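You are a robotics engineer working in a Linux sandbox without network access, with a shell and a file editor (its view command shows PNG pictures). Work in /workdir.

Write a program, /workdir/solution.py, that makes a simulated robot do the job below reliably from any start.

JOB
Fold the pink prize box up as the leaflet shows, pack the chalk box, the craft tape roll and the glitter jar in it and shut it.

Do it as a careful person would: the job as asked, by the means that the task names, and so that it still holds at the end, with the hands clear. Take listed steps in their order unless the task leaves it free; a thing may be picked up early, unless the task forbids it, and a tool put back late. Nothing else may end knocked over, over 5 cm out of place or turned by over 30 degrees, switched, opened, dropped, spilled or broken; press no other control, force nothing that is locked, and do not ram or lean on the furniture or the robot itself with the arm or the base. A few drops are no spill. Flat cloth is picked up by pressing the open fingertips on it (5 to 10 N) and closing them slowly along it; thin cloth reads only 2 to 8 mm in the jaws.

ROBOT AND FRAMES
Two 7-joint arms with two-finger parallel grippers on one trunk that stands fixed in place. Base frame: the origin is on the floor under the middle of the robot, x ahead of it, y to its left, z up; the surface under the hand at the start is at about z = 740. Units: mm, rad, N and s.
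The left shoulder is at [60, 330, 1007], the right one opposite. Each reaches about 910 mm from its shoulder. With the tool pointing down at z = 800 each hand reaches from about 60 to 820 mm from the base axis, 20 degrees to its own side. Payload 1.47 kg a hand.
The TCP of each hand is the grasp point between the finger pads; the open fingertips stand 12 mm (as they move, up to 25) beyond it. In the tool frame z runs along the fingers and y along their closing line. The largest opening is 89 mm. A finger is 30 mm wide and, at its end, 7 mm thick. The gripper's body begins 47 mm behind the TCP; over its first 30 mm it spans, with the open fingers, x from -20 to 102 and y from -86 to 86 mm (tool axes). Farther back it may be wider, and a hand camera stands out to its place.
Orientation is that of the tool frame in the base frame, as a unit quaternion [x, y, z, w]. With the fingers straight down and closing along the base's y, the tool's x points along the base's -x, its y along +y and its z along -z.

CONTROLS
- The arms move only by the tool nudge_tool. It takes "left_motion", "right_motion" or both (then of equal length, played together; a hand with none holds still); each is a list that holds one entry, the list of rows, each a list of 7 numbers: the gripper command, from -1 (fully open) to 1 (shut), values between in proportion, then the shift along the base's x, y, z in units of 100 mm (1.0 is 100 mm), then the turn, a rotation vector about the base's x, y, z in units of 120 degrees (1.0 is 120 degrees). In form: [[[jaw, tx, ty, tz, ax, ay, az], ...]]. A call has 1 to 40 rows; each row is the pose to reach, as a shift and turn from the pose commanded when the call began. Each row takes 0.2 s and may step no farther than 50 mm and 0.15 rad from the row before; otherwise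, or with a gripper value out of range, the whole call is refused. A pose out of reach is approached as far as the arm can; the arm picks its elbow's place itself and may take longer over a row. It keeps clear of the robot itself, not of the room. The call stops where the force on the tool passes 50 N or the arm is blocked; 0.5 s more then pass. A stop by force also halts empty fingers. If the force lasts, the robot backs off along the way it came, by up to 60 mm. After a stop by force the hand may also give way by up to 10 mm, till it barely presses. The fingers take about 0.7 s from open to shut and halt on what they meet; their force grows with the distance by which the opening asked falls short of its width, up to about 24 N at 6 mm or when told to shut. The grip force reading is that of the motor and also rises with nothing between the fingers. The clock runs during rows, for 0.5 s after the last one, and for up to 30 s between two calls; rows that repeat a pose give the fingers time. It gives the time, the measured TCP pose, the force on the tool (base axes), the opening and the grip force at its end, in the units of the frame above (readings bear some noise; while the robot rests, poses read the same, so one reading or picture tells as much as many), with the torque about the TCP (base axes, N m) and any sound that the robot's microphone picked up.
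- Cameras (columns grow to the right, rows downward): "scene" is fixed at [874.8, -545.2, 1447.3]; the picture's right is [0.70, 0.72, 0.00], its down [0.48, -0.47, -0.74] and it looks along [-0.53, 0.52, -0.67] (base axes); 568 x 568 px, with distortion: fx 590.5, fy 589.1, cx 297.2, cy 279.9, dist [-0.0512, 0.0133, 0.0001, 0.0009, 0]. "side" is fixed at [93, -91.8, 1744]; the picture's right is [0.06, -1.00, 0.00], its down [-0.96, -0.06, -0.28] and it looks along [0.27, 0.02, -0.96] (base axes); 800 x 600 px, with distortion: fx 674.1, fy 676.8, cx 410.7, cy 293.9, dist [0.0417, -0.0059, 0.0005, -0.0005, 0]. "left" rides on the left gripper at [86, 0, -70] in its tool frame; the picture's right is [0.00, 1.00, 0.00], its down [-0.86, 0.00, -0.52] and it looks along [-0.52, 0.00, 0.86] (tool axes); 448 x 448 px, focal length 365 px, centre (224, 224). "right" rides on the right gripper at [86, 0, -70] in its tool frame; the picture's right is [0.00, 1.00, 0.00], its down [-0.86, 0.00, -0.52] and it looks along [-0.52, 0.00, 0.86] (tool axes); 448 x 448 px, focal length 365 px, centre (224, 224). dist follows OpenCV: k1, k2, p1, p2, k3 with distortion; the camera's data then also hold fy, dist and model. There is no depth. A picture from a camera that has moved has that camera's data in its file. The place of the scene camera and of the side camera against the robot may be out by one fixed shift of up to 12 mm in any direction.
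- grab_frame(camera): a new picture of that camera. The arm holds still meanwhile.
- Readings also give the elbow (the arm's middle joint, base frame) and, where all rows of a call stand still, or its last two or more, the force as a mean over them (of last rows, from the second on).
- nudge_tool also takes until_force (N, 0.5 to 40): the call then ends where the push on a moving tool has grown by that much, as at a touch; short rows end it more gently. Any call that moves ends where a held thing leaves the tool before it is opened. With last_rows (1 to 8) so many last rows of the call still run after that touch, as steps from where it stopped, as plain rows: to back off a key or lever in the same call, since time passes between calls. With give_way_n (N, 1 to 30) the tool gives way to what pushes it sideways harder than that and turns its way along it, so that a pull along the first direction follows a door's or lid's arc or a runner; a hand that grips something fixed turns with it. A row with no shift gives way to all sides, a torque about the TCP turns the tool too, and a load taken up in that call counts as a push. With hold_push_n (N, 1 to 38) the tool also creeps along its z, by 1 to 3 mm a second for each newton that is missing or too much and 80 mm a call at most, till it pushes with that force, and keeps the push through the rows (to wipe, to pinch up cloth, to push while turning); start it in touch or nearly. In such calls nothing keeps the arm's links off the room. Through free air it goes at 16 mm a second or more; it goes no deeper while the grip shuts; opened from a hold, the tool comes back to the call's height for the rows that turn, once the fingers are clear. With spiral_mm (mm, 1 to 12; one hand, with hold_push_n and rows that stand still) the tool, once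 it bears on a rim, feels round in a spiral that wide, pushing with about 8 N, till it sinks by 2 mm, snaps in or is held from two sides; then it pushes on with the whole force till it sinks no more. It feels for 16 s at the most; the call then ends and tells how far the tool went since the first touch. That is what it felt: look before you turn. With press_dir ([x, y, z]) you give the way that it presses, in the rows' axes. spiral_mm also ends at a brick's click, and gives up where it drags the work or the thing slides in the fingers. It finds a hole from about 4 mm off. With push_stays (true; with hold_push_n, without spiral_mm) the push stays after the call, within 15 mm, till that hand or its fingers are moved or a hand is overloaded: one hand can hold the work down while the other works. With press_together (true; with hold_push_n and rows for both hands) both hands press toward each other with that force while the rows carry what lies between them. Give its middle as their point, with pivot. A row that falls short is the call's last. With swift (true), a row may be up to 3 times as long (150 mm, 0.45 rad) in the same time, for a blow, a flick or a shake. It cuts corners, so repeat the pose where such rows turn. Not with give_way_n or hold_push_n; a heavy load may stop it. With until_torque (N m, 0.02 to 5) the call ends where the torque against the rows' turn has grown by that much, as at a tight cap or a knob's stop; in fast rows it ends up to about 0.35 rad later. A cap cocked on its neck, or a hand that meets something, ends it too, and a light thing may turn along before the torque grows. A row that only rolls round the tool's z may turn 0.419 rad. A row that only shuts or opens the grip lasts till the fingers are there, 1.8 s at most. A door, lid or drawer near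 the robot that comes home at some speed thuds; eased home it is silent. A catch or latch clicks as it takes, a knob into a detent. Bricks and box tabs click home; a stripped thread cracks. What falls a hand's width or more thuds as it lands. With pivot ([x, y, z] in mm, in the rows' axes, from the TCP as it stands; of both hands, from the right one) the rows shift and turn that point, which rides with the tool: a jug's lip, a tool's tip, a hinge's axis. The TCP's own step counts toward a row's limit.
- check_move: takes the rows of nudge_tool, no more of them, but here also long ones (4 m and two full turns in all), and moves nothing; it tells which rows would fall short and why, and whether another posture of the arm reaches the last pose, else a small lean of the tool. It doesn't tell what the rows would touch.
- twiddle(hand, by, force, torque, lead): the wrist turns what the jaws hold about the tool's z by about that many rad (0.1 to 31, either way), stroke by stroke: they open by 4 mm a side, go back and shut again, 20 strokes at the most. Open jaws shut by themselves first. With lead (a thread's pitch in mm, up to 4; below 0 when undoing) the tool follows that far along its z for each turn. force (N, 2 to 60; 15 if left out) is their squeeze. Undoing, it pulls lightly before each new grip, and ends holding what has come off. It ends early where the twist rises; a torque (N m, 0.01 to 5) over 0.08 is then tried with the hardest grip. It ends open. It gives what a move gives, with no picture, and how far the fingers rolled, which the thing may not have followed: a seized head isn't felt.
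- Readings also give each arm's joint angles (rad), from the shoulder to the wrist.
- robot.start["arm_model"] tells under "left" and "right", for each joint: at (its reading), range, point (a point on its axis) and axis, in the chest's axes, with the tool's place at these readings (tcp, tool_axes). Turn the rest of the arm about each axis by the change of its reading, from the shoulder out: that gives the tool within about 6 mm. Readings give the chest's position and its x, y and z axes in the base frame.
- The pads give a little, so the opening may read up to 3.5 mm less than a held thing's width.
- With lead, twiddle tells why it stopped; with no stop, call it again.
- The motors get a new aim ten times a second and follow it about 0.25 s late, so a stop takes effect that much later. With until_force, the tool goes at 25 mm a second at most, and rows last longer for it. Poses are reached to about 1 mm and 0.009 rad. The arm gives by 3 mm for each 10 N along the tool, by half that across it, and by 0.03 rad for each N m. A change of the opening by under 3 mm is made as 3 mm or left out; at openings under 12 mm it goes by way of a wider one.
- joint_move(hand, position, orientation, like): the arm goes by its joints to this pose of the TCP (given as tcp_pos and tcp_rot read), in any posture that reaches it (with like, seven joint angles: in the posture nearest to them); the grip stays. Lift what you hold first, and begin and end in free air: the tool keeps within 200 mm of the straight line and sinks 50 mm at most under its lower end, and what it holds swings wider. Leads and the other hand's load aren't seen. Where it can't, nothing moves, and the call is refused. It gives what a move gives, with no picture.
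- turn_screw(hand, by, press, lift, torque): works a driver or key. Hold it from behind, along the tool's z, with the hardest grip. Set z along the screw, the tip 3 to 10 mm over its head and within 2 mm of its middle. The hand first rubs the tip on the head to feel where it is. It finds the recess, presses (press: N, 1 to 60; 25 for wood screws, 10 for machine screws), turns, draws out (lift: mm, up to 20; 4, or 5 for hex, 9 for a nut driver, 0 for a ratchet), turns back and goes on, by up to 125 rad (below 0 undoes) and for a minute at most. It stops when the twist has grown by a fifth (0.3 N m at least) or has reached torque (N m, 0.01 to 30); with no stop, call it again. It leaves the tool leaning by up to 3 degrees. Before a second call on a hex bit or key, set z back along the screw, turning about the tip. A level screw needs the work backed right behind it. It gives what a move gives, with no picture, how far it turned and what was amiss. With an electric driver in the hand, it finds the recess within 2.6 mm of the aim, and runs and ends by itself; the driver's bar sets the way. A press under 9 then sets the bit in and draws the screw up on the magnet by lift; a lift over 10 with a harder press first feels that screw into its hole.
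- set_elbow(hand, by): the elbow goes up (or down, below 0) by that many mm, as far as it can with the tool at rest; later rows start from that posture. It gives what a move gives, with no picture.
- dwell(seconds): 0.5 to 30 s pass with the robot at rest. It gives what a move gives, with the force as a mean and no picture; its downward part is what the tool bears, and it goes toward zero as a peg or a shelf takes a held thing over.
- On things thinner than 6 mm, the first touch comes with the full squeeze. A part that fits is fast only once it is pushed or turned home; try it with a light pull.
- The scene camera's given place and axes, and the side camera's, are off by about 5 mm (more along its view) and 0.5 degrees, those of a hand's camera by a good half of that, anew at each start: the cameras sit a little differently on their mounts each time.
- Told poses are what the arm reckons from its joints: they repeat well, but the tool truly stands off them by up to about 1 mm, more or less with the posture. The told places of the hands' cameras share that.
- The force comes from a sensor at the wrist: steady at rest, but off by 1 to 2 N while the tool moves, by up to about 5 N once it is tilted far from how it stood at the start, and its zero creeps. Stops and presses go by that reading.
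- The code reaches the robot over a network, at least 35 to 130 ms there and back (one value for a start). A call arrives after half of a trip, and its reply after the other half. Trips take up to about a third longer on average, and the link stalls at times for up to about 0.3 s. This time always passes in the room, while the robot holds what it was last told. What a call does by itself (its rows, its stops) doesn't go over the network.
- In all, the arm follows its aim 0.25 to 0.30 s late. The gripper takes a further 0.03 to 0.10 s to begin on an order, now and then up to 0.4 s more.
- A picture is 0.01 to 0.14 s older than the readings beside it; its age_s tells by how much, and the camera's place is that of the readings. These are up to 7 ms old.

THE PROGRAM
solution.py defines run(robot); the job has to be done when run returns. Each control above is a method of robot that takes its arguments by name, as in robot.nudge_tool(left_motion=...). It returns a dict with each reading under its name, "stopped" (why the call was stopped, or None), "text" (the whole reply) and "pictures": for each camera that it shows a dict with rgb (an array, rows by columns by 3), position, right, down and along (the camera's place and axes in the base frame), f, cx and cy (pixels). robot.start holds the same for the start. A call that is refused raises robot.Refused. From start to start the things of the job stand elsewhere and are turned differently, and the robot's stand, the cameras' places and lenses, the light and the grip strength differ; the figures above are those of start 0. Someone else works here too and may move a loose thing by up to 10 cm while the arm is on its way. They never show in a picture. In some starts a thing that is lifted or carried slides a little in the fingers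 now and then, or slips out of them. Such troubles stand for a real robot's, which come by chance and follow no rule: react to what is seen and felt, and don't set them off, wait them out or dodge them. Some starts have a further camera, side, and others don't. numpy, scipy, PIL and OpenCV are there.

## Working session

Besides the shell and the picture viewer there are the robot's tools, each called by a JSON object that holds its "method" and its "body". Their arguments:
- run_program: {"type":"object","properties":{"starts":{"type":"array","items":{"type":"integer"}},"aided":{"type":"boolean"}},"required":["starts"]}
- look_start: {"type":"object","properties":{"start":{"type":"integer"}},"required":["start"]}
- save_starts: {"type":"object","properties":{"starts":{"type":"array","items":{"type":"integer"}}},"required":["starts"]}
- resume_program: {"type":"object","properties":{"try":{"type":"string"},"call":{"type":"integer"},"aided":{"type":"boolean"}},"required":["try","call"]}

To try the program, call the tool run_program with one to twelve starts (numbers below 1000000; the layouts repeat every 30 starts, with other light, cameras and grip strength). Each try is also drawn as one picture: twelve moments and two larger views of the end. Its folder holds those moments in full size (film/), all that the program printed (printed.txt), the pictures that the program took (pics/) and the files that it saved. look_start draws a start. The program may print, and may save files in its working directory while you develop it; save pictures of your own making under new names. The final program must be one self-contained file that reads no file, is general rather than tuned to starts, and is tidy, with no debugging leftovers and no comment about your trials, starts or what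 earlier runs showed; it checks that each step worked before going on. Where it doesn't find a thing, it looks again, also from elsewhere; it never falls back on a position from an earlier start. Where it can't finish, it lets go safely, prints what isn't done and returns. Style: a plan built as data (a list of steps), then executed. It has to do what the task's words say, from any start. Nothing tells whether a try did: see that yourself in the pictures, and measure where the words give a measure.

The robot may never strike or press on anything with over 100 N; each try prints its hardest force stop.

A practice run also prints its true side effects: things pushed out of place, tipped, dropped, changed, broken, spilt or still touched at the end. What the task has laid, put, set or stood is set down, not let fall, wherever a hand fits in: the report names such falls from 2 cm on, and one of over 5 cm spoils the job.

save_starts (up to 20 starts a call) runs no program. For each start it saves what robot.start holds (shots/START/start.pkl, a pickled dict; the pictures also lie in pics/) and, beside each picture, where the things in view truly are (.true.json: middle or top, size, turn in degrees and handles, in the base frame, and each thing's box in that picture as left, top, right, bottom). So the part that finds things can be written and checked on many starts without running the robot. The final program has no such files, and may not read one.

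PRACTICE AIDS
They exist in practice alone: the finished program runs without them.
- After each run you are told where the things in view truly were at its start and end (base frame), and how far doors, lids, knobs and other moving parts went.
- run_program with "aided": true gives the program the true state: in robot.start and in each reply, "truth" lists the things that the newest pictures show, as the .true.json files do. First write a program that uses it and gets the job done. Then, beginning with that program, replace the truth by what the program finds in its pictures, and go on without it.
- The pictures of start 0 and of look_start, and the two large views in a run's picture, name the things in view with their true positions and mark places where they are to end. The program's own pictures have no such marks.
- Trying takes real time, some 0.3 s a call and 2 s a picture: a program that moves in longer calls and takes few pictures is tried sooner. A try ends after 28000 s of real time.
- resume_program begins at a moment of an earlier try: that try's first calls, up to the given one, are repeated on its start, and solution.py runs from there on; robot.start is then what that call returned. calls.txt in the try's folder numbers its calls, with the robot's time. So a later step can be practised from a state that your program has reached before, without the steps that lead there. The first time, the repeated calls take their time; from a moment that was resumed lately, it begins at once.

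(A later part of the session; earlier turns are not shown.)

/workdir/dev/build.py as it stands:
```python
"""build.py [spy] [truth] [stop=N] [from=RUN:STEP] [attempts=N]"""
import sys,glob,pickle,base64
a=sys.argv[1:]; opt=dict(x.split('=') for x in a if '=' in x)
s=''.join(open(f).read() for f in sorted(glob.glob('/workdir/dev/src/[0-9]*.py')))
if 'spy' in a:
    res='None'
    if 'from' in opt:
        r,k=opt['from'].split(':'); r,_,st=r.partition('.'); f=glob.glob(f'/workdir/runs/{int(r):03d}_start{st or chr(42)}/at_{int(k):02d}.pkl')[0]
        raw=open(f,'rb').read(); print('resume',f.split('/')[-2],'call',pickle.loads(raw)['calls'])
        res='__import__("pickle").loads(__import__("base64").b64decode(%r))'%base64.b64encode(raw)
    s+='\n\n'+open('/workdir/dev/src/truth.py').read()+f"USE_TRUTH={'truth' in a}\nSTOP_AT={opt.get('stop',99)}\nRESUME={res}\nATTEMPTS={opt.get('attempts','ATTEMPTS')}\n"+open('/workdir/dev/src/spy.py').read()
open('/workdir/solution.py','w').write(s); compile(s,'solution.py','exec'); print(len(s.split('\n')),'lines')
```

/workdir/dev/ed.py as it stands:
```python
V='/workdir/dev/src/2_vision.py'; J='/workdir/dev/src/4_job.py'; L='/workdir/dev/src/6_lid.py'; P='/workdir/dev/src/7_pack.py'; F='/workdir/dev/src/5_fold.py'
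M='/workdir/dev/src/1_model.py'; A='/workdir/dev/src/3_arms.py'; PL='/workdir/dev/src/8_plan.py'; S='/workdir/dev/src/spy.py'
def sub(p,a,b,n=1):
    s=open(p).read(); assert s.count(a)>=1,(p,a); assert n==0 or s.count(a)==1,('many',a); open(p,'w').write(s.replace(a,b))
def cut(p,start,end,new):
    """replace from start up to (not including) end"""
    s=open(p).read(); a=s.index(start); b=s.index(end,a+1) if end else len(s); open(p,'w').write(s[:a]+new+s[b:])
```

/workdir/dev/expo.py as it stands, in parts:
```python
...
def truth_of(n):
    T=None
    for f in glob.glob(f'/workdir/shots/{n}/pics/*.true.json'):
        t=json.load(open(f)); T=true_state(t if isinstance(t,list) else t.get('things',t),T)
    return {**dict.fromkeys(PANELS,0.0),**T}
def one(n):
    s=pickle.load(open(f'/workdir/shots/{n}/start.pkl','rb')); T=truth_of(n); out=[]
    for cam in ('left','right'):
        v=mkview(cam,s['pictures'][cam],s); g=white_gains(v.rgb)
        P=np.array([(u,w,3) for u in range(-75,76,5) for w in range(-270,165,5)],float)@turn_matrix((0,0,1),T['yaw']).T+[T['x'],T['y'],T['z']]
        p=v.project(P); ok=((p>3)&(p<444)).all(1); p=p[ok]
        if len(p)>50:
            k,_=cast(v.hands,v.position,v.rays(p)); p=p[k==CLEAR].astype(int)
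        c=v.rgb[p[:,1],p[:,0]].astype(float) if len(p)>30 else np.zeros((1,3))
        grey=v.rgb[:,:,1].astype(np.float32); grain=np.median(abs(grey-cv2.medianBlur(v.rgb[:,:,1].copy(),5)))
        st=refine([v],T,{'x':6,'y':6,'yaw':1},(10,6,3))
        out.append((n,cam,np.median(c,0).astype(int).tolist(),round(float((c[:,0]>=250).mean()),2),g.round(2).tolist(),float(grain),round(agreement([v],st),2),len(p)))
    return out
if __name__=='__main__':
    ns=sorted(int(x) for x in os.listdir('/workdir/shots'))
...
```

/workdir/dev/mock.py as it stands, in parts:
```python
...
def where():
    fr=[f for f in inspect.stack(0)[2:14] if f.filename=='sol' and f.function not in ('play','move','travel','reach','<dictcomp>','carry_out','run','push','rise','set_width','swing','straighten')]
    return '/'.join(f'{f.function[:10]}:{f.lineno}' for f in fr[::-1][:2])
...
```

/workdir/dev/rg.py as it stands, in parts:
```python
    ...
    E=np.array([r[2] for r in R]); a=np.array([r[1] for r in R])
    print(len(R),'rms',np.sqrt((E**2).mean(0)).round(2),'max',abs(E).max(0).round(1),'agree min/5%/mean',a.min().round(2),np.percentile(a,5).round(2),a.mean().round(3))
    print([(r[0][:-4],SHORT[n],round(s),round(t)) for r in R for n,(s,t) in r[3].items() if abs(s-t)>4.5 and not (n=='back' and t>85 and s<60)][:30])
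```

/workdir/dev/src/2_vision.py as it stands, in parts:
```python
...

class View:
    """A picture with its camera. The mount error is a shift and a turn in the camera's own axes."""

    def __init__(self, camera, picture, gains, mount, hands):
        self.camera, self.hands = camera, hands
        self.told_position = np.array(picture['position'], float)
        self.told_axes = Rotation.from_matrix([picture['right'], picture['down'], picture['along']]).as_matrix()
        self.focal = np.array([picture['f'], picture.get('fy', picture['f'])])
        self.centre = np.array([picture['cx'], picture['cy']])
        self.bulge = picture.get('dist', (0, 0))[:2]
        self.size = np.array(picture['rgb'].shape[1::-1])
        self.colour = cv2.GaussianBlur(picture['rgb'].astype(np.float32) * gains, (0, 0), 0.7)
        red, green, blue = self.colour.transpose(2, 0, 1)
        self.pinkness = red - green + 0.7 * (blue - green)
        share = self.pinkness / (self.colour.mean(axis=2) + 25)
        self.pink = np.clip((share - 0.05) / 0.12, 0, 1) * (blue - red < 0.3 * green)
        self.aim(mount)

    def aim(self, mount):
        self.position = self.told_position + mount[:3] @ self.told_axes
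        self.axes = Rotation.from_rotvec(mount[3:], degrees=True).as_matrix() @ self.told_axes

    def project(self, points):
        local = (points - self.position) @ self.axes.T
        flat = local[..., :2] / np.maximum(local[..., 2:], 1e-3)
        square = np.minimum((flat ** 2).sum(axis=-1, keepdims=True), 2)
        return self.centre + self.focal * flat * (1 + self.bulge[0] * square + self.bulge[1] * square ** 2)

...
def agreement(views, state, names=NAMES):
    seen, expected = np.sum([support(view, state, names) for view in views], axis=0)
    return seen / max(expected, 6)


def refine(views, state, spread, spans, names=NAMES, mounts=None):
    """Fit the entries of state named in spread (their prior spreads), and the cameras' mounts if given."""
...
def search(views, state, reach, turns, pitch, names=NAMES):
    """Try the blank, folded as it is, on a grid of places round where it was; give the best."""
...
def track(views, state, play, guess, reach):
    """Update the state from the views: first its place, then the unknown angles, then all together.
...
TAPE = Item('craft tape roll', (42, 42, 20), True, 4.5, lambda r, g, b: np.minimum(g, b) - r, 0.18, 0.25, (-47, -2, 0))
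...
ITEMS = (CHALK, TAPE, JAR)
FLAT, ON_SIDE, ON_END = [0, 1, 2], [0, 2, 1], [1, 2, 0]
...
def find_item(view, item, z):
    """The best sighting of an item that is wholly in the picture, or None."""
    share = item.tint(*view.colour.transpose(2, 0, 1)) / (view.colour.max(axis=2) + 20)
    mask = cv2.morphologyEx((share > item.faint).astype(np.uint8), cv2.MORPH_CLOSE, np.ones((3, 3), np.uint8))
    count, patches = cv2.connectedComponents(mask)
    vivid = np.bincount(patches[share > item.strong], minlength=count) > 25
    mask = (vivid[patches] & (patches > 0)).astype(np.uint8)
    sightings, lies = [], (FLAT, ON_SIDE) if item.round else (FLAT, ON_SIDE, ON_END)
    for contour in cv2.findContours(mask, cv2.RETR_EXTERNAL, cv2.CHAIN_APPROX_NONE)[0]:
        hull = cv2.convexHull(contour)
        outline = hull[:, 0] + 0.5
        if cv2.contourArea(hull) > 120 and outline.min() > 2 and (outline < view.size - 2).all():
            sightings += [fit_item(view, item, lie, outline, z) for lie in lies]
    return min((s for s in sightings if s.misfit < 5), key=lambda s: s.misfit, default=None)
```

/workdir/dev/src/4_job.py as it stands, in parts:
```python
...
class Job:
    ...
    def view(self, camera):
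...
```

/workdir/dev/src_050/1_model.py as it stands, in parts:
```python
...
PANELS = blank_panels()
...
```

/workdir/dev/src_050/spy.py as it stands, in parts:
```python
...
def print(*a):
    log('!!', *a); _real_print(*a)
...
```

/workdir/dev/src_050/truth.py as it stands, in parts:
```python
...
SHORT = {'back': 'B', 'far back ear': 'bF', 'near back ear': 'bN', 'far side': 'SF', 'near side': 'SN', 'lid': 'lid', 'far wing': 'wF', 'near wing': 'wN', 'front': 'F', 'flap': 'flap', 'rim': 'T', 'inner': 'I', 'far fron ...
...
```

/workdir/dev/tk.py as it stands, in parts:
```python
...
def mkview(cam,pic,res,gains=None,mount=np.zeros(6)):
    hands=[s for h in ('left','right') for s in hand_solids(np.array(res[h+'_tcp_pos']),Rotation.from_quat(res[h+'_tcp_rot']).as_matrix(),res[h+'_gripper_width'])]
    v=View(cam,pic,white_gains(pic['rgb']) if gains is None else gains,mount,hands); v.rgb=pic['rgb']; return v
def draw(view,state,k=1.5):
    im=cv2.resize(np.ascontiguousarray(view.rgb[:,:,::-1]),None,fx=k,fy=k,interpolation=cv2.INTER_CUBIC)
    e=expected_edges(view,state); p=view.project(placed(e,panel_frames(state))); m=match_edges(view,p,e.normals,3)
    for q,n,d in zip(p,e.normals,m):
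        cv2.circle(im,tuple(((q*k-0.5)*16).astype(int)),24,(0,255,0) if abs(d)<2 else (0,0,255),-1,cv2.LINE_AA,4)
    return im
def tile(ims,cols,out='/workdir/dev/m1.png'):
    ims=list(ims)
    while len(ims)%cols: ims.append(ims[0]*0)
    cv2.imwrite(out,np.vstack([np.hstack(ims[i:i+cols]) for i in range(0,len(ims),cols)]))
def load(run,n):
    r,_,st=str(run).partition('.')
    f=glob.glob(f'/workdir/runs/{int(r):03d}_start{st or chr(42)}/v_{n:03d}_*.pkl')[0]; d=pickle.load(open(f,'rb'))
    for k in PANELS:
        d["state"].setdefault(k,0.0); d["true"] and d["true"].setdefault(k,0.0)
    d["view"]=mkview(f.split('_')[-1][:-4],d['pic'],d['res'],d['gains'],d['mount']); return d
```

```bash
cd /workdir/dev && sed -i 's/p=p\[ok\]$/p=p[ok].astype(int)/; s/v.rays(p)); p=p\[k==CLEAR\].astype(int)/v.rays(p*1.0)); p=p[k==CLEAR]/' expo.py && python3 expo.py
```

```text
167
202 left [120, 84, 87] 0.0 [1.0, 1.0, 1.0499999523162842] 1.0 0.96 367
206 right [124, 83, 86] 0.0 [0.9200000166893005, 1.0, 1.0700000524520874] 1.0 0.93 1595
233 left [130, 91, 93] 0.0 [0.9900000095367432, 1.0, 1.0700000524520874] 1.0 0.95 84
1 right [139, 90, 89] 0.0 [0.9200000166893005, 1.0, 1.0700000524520874] 1.0 0.94 2673
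202 right [132, 92, 96] 0.0 [0.9599999785423279, 1.0, 1.0399999618530273] 1.0 0.92 654
231 right [139, 93, 90] 0.0 [0.9100000262260437, 1.0, 1.1100000143051147] 2.0 0.53 2552
28 left [134, 93, 96] 0.0 [0.9599999785423279, 1.0, 1.0700000524520874] 1.0 0.91 33
224 right [136, 93, 94] 0.0 [0.949999988079071, 1.0, 1.0700000524520874] 2.0 1.0 436
29 left [212, 149, 154] 0.0 [0.9599999785423279, 1.0, 1.0299999713897705] 1.0 0.97 322
229 left [223, 150, 143] 0.0 [0.9300000071525574, 1.0, 1.100000023841858] 1.0 0.98 347
26 right [221, 156, 152] 0.0 [0.9300000071525574, 1.0, 1.1100000143051147] 2.0 0.98 1465
243 right [226, 157, 150] 0.0 [0.9300000071525574, 1.0, 1.1200000047683716] 1.0 0.42 2643
19 left [224, 155, 158] 0.0 [0.9599999785423279, 1.0, 1.0099999904632568] 1.0 0.98 347
226 right [226, 160, 158] 0.2 [0.9300000071525574, 1.0, 1.1100000143051147] 2.0 0.97 2441
235 right [236, 157, 153] 0.16 [0.8899999856948853, 1.0, 1.100000023841858] 2.0 0.92 2486
223 left [234, 161, 157] 0.32 [0.9599999785423279, 1.0, 1.0399999618530273] 0.0 0.98 342
243 left [237, 165, 158] 0.16 [0.9599999785423279, 1.0, 1.090000033378601] 1.0 0.94 215
15 left [254, 175, 160] 0.69 [0.8199999928474426, 1.0, 1.149999976158142] 0.0 0.98 244
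19 right [246, 174, 175] 0.33 [0.9399999976158142, 1.0, 1.0399999618530273] 1.0 0.93 2246
235 left [253, 190, 187] 0.63 [1.0099999904632568, 1.0, 1.0299999713897705] 2.0 0.97 309
9 right [255, 208, 207] 0.96 [0.9399999976158142, 1.0, 1.090000033378601] 1.0 0.66 2072
150 right [255, 224, 238] 0.99 [0.949999988079071, 1.0, 1.0199999809265137] 1.0 0.72 2488
worst fits
232 right [204, 144, 140] 0.0 [0.9399999976158142, 1.0, 1.100000023841858] 1.0 0.34 2686
258 right [151, 101, 101] 0.0 [0.9300000071525574, 1.0, 1.090000033378601] 1.0 0.4 2485
243 right [226, 157, 150] 0.0 [0.9300000071525574, 1.0, 1.1200000047683716] 1.0 0.42 2643
210 right [175, 124, 132] 0.0 [0.949999988079071, 1.0, 1.0299999713897705] 1.0 0.45 2509
7 right [151, 102, 108] 0.0 [0.9300000071525574, 1.0, 1.0499999523162842] 1.0 0.49 2624
21 left [198, 149, 156] 0.0 [1.0199999809265137, 1.0, 1.0399999618530273] 1.0 0.49 712
251 left [159, 108, 111] 0.0 [0.9399999976158142, 1.0, 1.0700000524520874] 1.0 0.52 587
247 right [160, 112, 109] 0.0 [0.949999988079071, 1.0, 1.1299999952316284] 1.0 0.52 2496
```

```bash
cd /workdir/dev && cat > ox.py <<'EOF'
"""ox.py TARGET_GREEN [runs] : tracker on saved looks with simulated overexposure (0 = as taken)"""
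from tk import *
import os
from multiprocessing import Pool
def expose(d,cam,target):
    rgb=d['pic']['rgb']
    if target:
        c=rgb.astype(np.float32)*d['gains']; r,g,b=c.transpose(2,0,1)
        pink=((r-g+0.7*(b-g))/(c.mean(2)+25)>0.2)&(b-r<0.3*g)
        k=target/np.percentile(rgb[:,:,1][pink],60) if pink.sum()>500 else target/125
        rgb=np.clip(rgb*k,0,255).astype(np.uint8)
    return mkview(cam,{**d['pic'],'rgb':rgb},d['res'],d['gains'],d['mount'])
def one(a):
    f,target=a; d=pickle.load(open(f,'rb'))
    if d.get('ranges') is None or not d['true']: return None
    for k in PANELS: d['state'].setdefault(k,0.0); d['true'].setdefault(k,0.0)
    v=expose(d,f.split('_')[-1][:-4],target)
    gs=d['ranges'] or [{}]
    sts=[track([v],d['state'],d['play'],g,24) for g in gs]; fits=[agreement([v],s) for s in sts]
    st=sts[int(np.argmax(fits))]; T=d['true']
    return f[14:].replace('_start','.').replace('/v_',':').split('_')[0],max(fits),[st[k]-T[k] for k in('x','y','yaw')],{n:(st[n],T[n]) for g in gs for n,x in g.items() if isinstance(x,tuple)}
def files(runs):
    out=[]
    for x in runs:
        r,_,st=x.partition('.'); out+=sorted(glob.glob(f'/workdir/runs/{int(r):03d}_start{st or chr(42)}/v_*.pkl'))
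    return out
if __name__=='__main__':
    fs=files(sys.argv[2:] or ['41.33','41.44','41.52','41.57'])
    for target in map(int,sys.argv[1].split(',')):
        with Pool(2) as p: R=[r for r in p.map(one,[(f,target) for f in fs],8) if r]
        E=np.array([r[2] for r in R]); a=np.array([r[1] for r in R])
        print(target,len(R),'rms',np.sqrt((E**2).mean(0)).round(2),'max',abs(E).max(0).round(1),'agree min/5%/mean',a.min().round(2),np.percentile(a,5).round(2),a.mean().round(3),'<.6:',(a<.6).sum(),'<.5:',(a<.5).sum())
        print('  low',[(r[0],round(float(r[1]),2)) for r in sorted(R,key=lambda r:r[1])[:6] if r[1]<0.62])
        print('  ang',[(r[0],SHORT[n],round(s),round(t)) for r in R for n,(s,t) in r[3].items() if abs(s-t)>4.5 and not (n=='back' and t>85 and s<60)][:12])
EOF
time python3 ox.py 0,215,250
```

```text
0 145 rms [1.02 1.67 0.21] max [3.4 3.7 0.6] agree min/5%/mean 0.77 0.85 0.93 <.6: 0 <.5: 0
  low []
  ang [('041.57:384', 'lid', 100, 94)]
215 145 rms [1.   2.32 0.25] max [ 2.9 14.9  0.9] agree min/5%/mean 0.45 0.57 0.764 <.6: 8 <.5: 2
  low [('041.57:363', 0.45), ('041.52:258', 0.49), ('041.33:150', 0.51), ('041.52:232', 0.52), ('041.57:257', 0.54), ('041.52:248', 0.54)]
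  ang [('041.44:388', 'lid', 97, 92), ('041.52:296', 'flap', 68, 58), ('041.57:363', 'B', 48, 41)]
250 145 rms [1.11 2.32 0.29] max [3.  9.8 0.8] agree min/5%/mean 0.22 0.45 0.652 <.6: 50 <.5: 17
  low [('041.44:044', 0.22), ('041.52:042', 0.32), ('041.57:043', 0.33), ('041.52:032', 0.35), ('041.33:167', 0.37), ('041.57:033', 0.37)]
  ang [('041.33:167', 'F', 90, 49), ('041.33:295', 'flap', 67, 58), ('041.44:300', 'flap', 68, 57), ('041.44:388', 'lid', 98, 92), ('041.52:296', 'flap', 69, 58), ('041.57:384', 'lid', 87, 94)]
real	2m35.212s
user	4m56.128s
sys	0m2.385s
```

```bash
cd /workdir/dev && python3 - <<'EOF'
from ed import *
sub(V,"""        self.pink = np.clip((share - 0.05) / 0.12, 0, 1) * (blue - red < 0.3 * green)
        self.aim(mount)
""","""        self.pink = np.clip((share - 0.05) / 0.12, 0, 1) * (blue - red < 0.3 * green)
        self.allow_for_glare(picture['rgb'][..., 0] > 245)
        self.aim(mount)

    def allow_for_glare(self, clipped):
        \"\"\"Where red is clipped the card pales toward white; in a picture like that, paleness counts as pink.\"\"\"
        weight = min(1, 4 * (self.pink * clipped).sum() / (self.pink.sum() + 100))
        near = cv2.dilate(clipped.astype(np.uint8), np.ones((7, 7), np.uint8))
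        pale = weight * near * np.clip((self.colour[..., 1] - PALE0) / (255 - PALE0), 0, 1)
        self.pinkness = self.pinkness + PALE1 * pale
        self.pink = np.maximum(self.pink, pale)
""")
sub(V,"""class View:
""","""import os; PALE0, PALE1 = map(float, os.environ.get('PALE', '100,28').split(','))
class View:
""")
EOF
for p in 100,28 100,50 ; do echo PALE $p; PALE=$p python3 ox.py 215,250; done
```

```text
PALE 100,28
215 145 rms [1.04 1.96 0.23] max [3.5 4.4 0.8] agree min/5%/mean 0.69 0.76 0.871 <.6: 0 <.5: 0
  low []
  ang [('041.33:384', 'lid', 85, 92)]
250 145 rms [1.12 2.05 0.25] max [3.5 4.6 0.8] agree min/5%/mean 0.48 0.64 0.807 <.6: 4 <.5: 1
  low [('041.57:043', 0.48), ('041.44:044', 0.52), ('041.44:034', 0.57), ('041.57:033', 0.57), ('041.33:043', 0.61)]
  ang [('041.52:396', 'lid', 89, 94)]
PALE 100,50
215 145 rms [1.08 1.88 0.22] max [3.6 4.3 0.8] agree min/5%/mean 0.67 0.74 0.841 <.6: 0 <.5: 0
  low []
  ang [('041.57:363', 'B', 46, 41)]
250 145 rms [1.24 1.96 0.24] max [3.7 4.5 0.8] agree min/5%/mean 0.52 0.66 0.787 <.6: 1 <.5: 0
  low [('041.52:167', 0.52)]
  ang [('041.33:295', 'flap', 52, 58), ('041.44:300', 'flap', 53, 57), ('041.52:396', 'lid', 89, 94), ('041.57:296', 'flap', 57, 62)]
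```

```bash
cd /workdir/dev && cat > oxv.py <<'EOF'
from ox import *
ims=[]
for a in sys.argv[2:]:
    run,n=a.split(':'); d=load(run,int(n)); v=expose(d,d['view'].camera,int(sys.argv[1]))
    gs=d['ranges'] or [{}]; sts=[track([v],d['state'],d['play'],g,24) for g in gs]; st=max(sts,key=lambda s:agreement([v],s))
    ims.append(draw(v,st,1.0)); print(a,round(agreement([v],st),2))
tile(ims,3)
EOF
PALE=100,38 python3 oxv.py 250 41.57:43 41.44:44 41.52:167 41.33:295 41.52:396 41.57:363
```

```text
41.57:43 0.52
41.44:44 0.55
41.52:167 0.65
41.33:295 0.91
41.52:396 0.87
41.57:363 0.74
```

View /workdir/dev/m1.png

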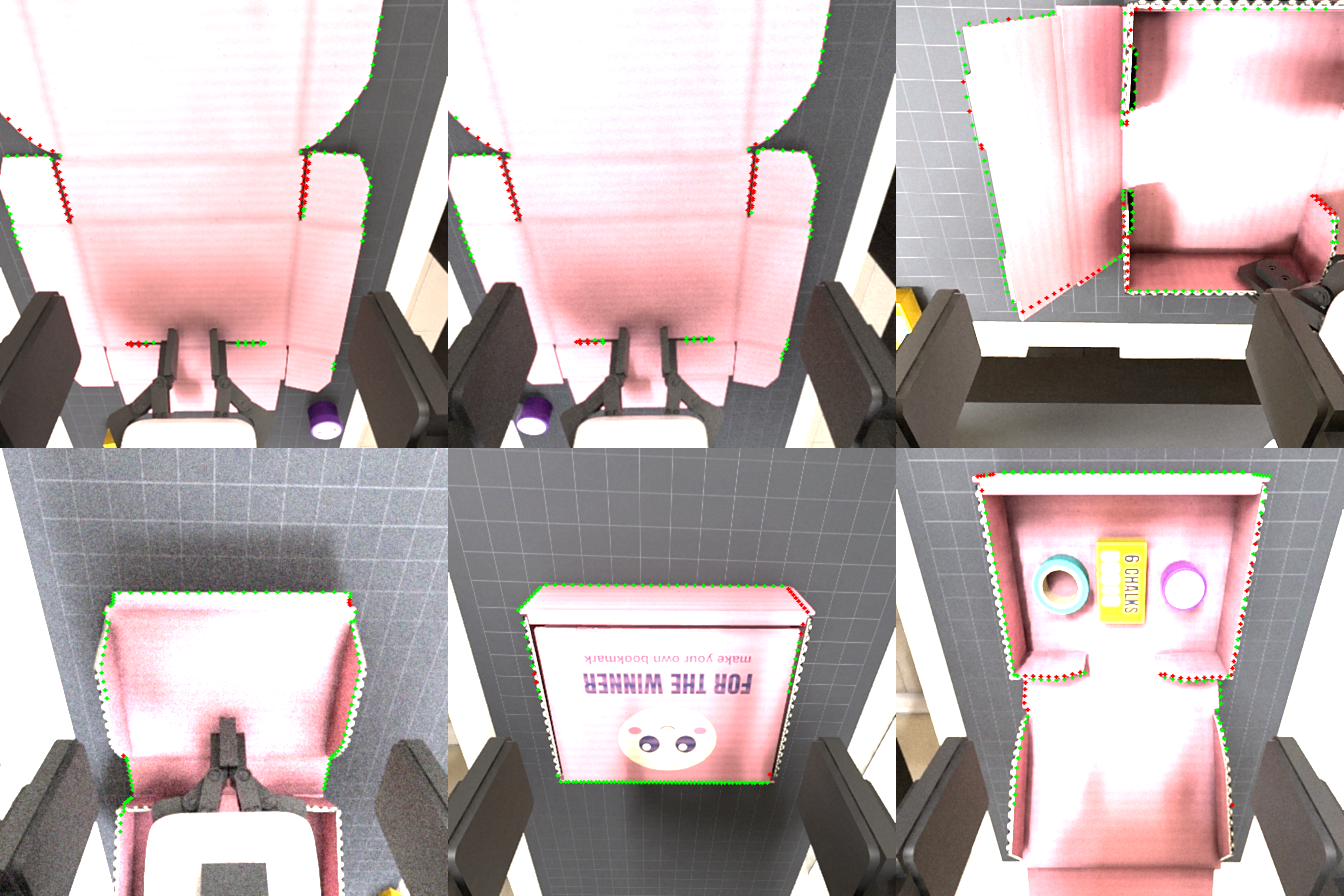

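```bash
cd /workdir/dev && cat > oi.py <<'EOF'
"""oi.py TARGETS [runs] : item finder under simulated exposure, on the close looks of the packing steps"""
from ox import *
def two(a):
    f,targets=a; d=pickle.load(open(f,'rb')); cam=f.split('_')[-1][:-4]
    if cam not in('left','right') or not d['items']: return []
    out=[]; base={it:find_item(expose(d,cam,0),it,d['state']['z']) for it in ITEMS}
    for t in targets:
        v=expose(d,cam,t)
        for it in ITEMS:
            tr=d['items'].get(it.name)
            if tr is None: continue
            close=np.linalg.norm(v.position-tr['centre'])<270 and cam=='left' and base[it] is not None
            s=find_item(v,it,d['state']['z'])
            if close or s: out.append((t,it.name,close,np.inf if s is None else np.linalg.norm(s.centre[:2]-tr['centre'][:2]),s and s.misfit,s and s.lie!=FLAT,f[14:].replace('_start','.').replace('/v_',':').split('_')[0]))
    return out
if __name__=='__main__':
    fs=files(sys.argv[2:] or ['41.33','41.44','41.52','41.57','41.36','41.59']); T=list(map(int,sys.argv[1].split(',')))
    with Pool(2) as p: R=[r for o in p.map(two,[(f,T) for f in fs],8) for r in o]
    for t in T:
        for it in ITEMS:
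            X=[r for r in R if r[0]==t and r[1]==it.name]; C=[r for r in X if r[2]]; e=np.array([r[3] for r in C]); f=e[np.isfinite(e)]
            print(t,it.name[:5],'close',len(C),'lost',[r[6] for r in C if np.isinf(r[3])][:5],int(np.isinf(e).sum()),'err 50/95/max',np.percentile(f,[50,95,100]).round(1),'wrong lie',sum(bool(r[5]) for r in C),'false',[(r[6],round(r[3])) for r in X if 25<r[3]<np.inf and r[4]<3.5][:4])
EOF
PALE=100,38 python3 oi.py 0,215,250,70; PALE=100,38 python3 ox.py 0,70,280
```

```text
0 chalk close 20 lost [] 0 err 50/95/max [1.6 2.9 3.9] wrong lie 0 false []
0 craft close 20 lost [] 0 err 50/95/max [2.1 4.1 5. ] wrong lie 0 false []
0 glitt close 18 lost [] 0 err 50/95/max [2.  2.8 3.2] wrong lie 0 false []
215 chalk close 20 lost [] 0 err 50/95/max [1.6 2.4 4. ] wrong lie 0 false []
215 craft close 20 lost ['041.33:342'] 1 err 50/95/max [2.4 4.2 5. ] wrong lie 0 false []
215 glitt close 18 lost [] 0 err 50/95/max [2.  2.8 3.2] wrong lie 0 false []
250 chalk close 20 lost [] 0 err 50/95/max [1.6 2.5 4. ] wrong lie 0 false []
250 craft close 20 lost ['041.33:342', '041.33:360', '041.44:347', '041.44:365', '041.52:373'] 10 err 50/95/max [1.8 4.1 4.2] wrong lie 0 false []
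250 glitt close 18 lost [] 0 err 50/95/max [2.  2.9 3.4] wrong lie 0 false []
70 chalk close 20 lost [] 0 err 50/95/max [1.5 2.9 4. ] wrong lie 0 false []
70 craft close 20 lost [] 0 err 50/95/max [2.2 4.1 5. ] wrong lie 0 false []
70 glitt close 18 lost [] 0 err 50/95/max [2.  2.8 3.2] wrong lie 0 false []
0 145 rms [1.02 1.67 0.21] max [3.4 3.7 0.6] agree min/5%/mean 0.77 0.85 0.93 <.6: 0 <.5: 0
  low []
  ang [('041.57:384', 'lid', 100, 94)]
70 145 rms [1.03 1.67 0.21] max [3.4 3.7 0.6] agree min/5%/mean 0.77 0.85 0.931 <.6: 0 <.5: 0
  low []
  ang [('041.57:384', 'lid', 100, 94)]
280 145 rms [1.28 2.07 0.25] max [3.7 4.6 0.9] agree min/5%/mean 0.44 0.59 0.751 <.6: 8 <.5: 5
  low [('041.57:043', 0.44), ('041.57:033', 0.48), ('041.52:167', 0.48), ('041.44:044', 0.48), ('041.44:034', 0.49), ('041.44:152', 0.56)]
  ang [('041.33:295', 'flap', 53, 58), ('041.33:384', 'lid', 87, 92), ('041.44:300', 'flap', 53, 57), ('041.52:396', 'lid', 89, 94)]
```

```bash
cd /workdir/dev && cat > oiv.py <<'EOF'
from ox import *
ims=[]
for a in sys.argv[2:]:
    run,n=a.split(':'); d=load(run,int(n)); v=expose(d,d['view'].camera,int(sys.argv[1])); it=TAPE
    p=v.project(np.array(d['items'][it.name]['centre'],float)).astype(int); x,y=np.clip(p-70,0,308)
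    share=it.tint(*v.colour.transpose(2,0,1))/(v.colour.max(axis=2)+20)
    crop=v.rgb[y:y+140,x:x+140,::-1]; m=np.dstack([(share>k)[y:y+140,x:x+140]*255 for k in (it.faint,it.strong,0.1)]).astype(np.uint8)
    ims.append(cv2.resize(np.vstack([crop,m]),None,fx=1.8,fy=1.8,interpolation=cv2.INTER_NEAREST)); s=find_item(v,it,748); print(a,d['gains'].round(2),s and round(s.misfit,1))
tile(ims,len(ims))
EOF
PALE=100,38 python3 oiv.py 250 41.33:342 41.33:360 41.44:347 41.44:365 41.52:373
```

```text
41.33:342 [0.99 1.   1.04] None
41.33:360 [0.99 1.   1.04] None
41.44:347 [0.96 1.   1.06] None
41.44:365 [0.96 1.   1.06] None
41.52:373 [0.97 1.   1.07] None
```

View /workdir/dev/m1.png

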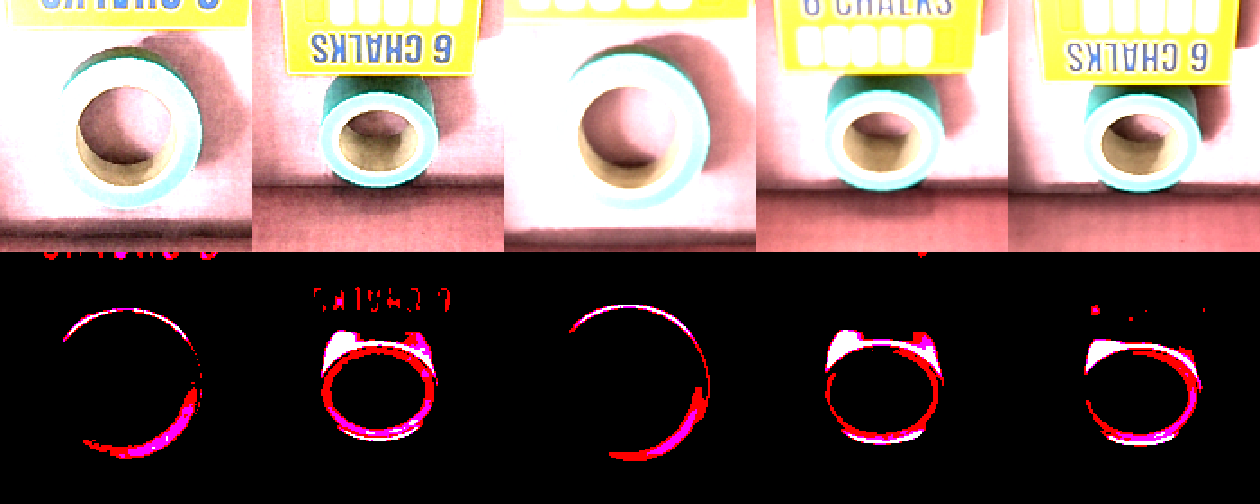

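```bash
cd /workdir/dev && python3 - <<'EOF'
from ed import *
cut(V,"        self.colour = cv2.GaussianBlur(picture['rgb'].astype(np.float32) * gains","    def aim(self, mount):","""        self.find_pink(picture['rgb'], gains)
        self.aim(mount)

    def find_pink(self, rgb, gains):
        \"\"\"In a picture so bright that the card's colour is clipped, what pales toward white counts as pink too.\"\"\"
        clipped, colour = rgb > 248, rgb.astype(np.float32) * gains
        self.colour = cv2.GaussianBlur(np.where(clipped, colour.max(axis=2, keepdims=True), colour), (0, 0), 0.7)
        red, green, blue = self.colour.transpose(2, 0, 1)
        pinkness = red - green + 0.7 * (blue - green)
        pink = np.clip((pinkness / (self.colour.mean(axis=2) + 25) - 0.05) / 0.12, 0, 1) * (blue - red < 0.3 * green)
        excess = min(1, 4 * pink[clipped[..., 0]].sum() / (pink.sum() + 100))
        nearby = cv2.dilate(clipped.any(axis=2).astype(np.uint8), np.ones((7, 7), np.uint8))
        self.glare = excess * nearby * np.clip((green - 100) / 155, 0, 1)
        self.pinkness, self.pink = pinkness + 38 * self.glare, np.maximum(pink, self.glare)

""")
sub(V,"import os; PALE0, PALE1 = map(float, os.environ.get('PALE', '100,28').split(','))\n","")
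sub(V,"""    share = item.tint(*view.colour.transpose(2, 0, 1)) / (view.colour.max(axis=2) + 20)
""","""    share = item.tint(*view.colour.transpose(2, 0, 1)) / (view.colour.max(axis=2) + 20) * (1 + 3 * view.glare)
""")
EOF
sed -i 's/+20)$/+20)*(1+3*v.glare)/' oiv.py; python3 oi.py 0,190,215,250,280; python3 ox.py 0,215,250
```

```text
0 chalk close 20 lost [] 0 err 50/95/max [1.6 2.9 3.9] wrong lie 0 false []
0 craft close 20 lost [] 0 err 50/95/max [2.1 4.1 5. ] wrong lie 0 false []
0 glitt close 18 lost [] 0 err 50/95/max [2.  2.8 3.2] wrong lie 0 false []
190 chalk close 20 lost [] 0 err 50/95/max [1.6 2.7 4. ] wrong lie 0 false []
190 craft close 20 lost [] 0 err 50/95/max [2.2 4.1 4.9] wrong lie 0 false []
190 glitt close 18 lost [] 0 err 50/95/max [2.  2.8 3.1] wrong lie 0 false []
215 chalk close 20 lost [] 0 err 50/95/max [1.6 2.5 4. ] wrong lie 0 false []
215 craft close 20 lost [] 0 err 50/95/max [2.2 4.  4.8] wrong lie 0 false []
215 glitt close 18 lost [] 0 err 50/95/max [2.  2.8 3.1] wrong lie 0 false []
250 chalk close 20 lost [] 0 err 50/95/max [1.6 2.4 3.9] wrong lie 0 false []
250 craft close 20 lost [] 0 err 50/95/max [2.1 3.9 4.8] wrong lie 0 false []
250 glitt close 18 lost [] 0 err 50/95/max [2.  2.9 3.3] wrong lie 0 false []
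280 chalk close 20 lost [] 0 err 50/95/max [1.6 2.3 3.8] wrong lie 0 false []
280 craft close 20 lost ['041.33:342', '041.44:365', '041.36:385'] 3 err 50/95/max [1.9 4.  4.8] wrong lie 0 false []
280 glitt close 18 lost [] 0 err 50/95/max [2.  2.9 3.3] wrong lie 0 false []
0 145 rms [1.02 1.67 0.21] max [3.4 3.7 0.6] agree min/5%/mean 0.77 0.85 0.93 <.6: 0 <.5: 0
  low []
  ang [('041.57:384', 'lid', 100, 94)]
215 145 rms [1.04 1.91 0.22] max [3.6 4.3 0.8] agree min/5%/mean 0.67 0.78 0.867 <.6: 0 <.5: 0
  low []
  ang []
250 145 rms [1.11 2.01 0.24] max [3.7 4.5 0.8] agree min/5%/mean 0.62 0.68 0.812 <.6: 0 <.5: 0
  low [('041.44:044', 0.62)]
  ang [('041.33:295', 'flap', 54, 58), ('041.52:396', 'lid', 89, 94)]
```

```bash
cd /workdir/dev && cat > first.py <<'EOF'
from expo import *
def one(a):
    n,k=a; s=pickle.load(open(f'/workdir/shots/{n}/start.pkl','rb')); T=truth_of(n)
    vs=[mkview(c,{**p,'rgb':np.clip(p['rgb']*k,0,255).astype(np.uint8)},s) for c,p in s['pictures'].items()]
    x,y,_=np.mean([s[h+'_tcp_pos'] for h in('left','right')],axis=0); st={**dict.fromkeys(PANELS,0.0),'x':x,'y':y,'z':748.,'yaw':0.}
    f=refine(vs,search(vs,st,330,np.arange(-24,25,6),12),{'x':20,'y':20,'yaw':5},(16,10,6))
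    return n,round(float(np.hypot(f['x']-T['x'],f['y']-T['y'])),1),round(float(f['yaw']-T['yaw']),1),round(float(agreement(vs,f)),2)
if __name__=='__main__':
    ns=sorted(int(x) for x in os.listdir('/workdir/shots'))
    for k in (1.0,1.9):
        with Pool(2) as p: R=p.map(one,[(n,k) for n in ns])
        print(k,'worst place',sorted(R,key=lambda r:-r[1])[:4],'worst fit',sorted(R,key=lambda r:r[3])[:4])
EOF
time python3 first.py
```

```text
1.0 worst place [(253, 32.5, -0.2, 0.26), (203, 14.7, -0.2, 0.34), (206, 12.6, -0.6, 0.34), (17, 10.6, -0.2, 0.45)] worst fit [(215, 2.0, -1.5, 0.23), (208, 4.5, 0.3, 0.26), (253, 32.5, -0.2, 0.26), (3, 3.3, 0.1, 0.28)]
1.9 worst place [(253, 31.9, 0.1, 0.29), (203, 11.4, -0.5, 0.22), (206, 11.0, -0.5, 0.31), (257, 9.2, -0.6, 0.44)] worst fit [(203, 11.4, -0.5, 0.22), (215, 2.5, -1.2, 0.22), (208, 3.7, 0.3, 0.25), (13, 3.1, 0.3, 0.26)]
real	6m6.885s
user	10m59.452s
sys	0m19.029s
```

```bash
cd /workdir && awk 'length>120 {print FILENAME":"FNR": "length}' dev/src/[0-9]*.py; cp -r dev/src dev/src_053 && python3 dev/build.py spy attempts=4 && cat dev/sq.py | head -30
```

```text
1640 lines
"""sq.py RUN... : only the unusual events of spy logs"""
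import sys,glob,re
for f in [f for r in sys.argv[1:] for f in sorted(glob.glob(f'/workdir/runs/{int(r.partition(".")[0]):03d}_start{r.partition(".")[2] or chr(42)}/log.txt'))]:
    out=[]; lo=9; big=0; step=''
    for l in open(f):
        l=l.rstrip()
        if l.startswith('=='):
            m=re.match(r'== (\d+) .* try (\d) call (\d+)',l); step=f'{m[1]}.{m[2]}@{m[3]}'
        elif l.startswith('   -> miss'):
            x=float(l.split()[-1])
            if x>0 or step.startswith('18.'): out.append(f'{step}:m{x}')
        elif l.startswith('   look#'):
            m=re.search(r' a([\d.]+)',l); lo=min(lo,float(m[1]))
            m=re.search(r'err\((.*?),(.*?),',l)
            if m: big=max(big,abs(float(m[1])),abs(float(m[2])))
        elif l.startswith(('!!','   look failed','Trace')) or 'Error' in l: out.append(f'<{step} '+l.strip()[3:70]+'>')
        else:
            for k in ('leant','passed its limit','was blocked','out of reach','thud','crack'):
                if k in l and 'raise_elb' not in l: out.append('{'+l.split()[0]+' '+k+'}')
    print(f.split('/')[-2][4:],f'a>{lo} e<{big}',' '.join(out).replace('<18.0@','<').replace(' The box is packed and shut.',' OK'))
```

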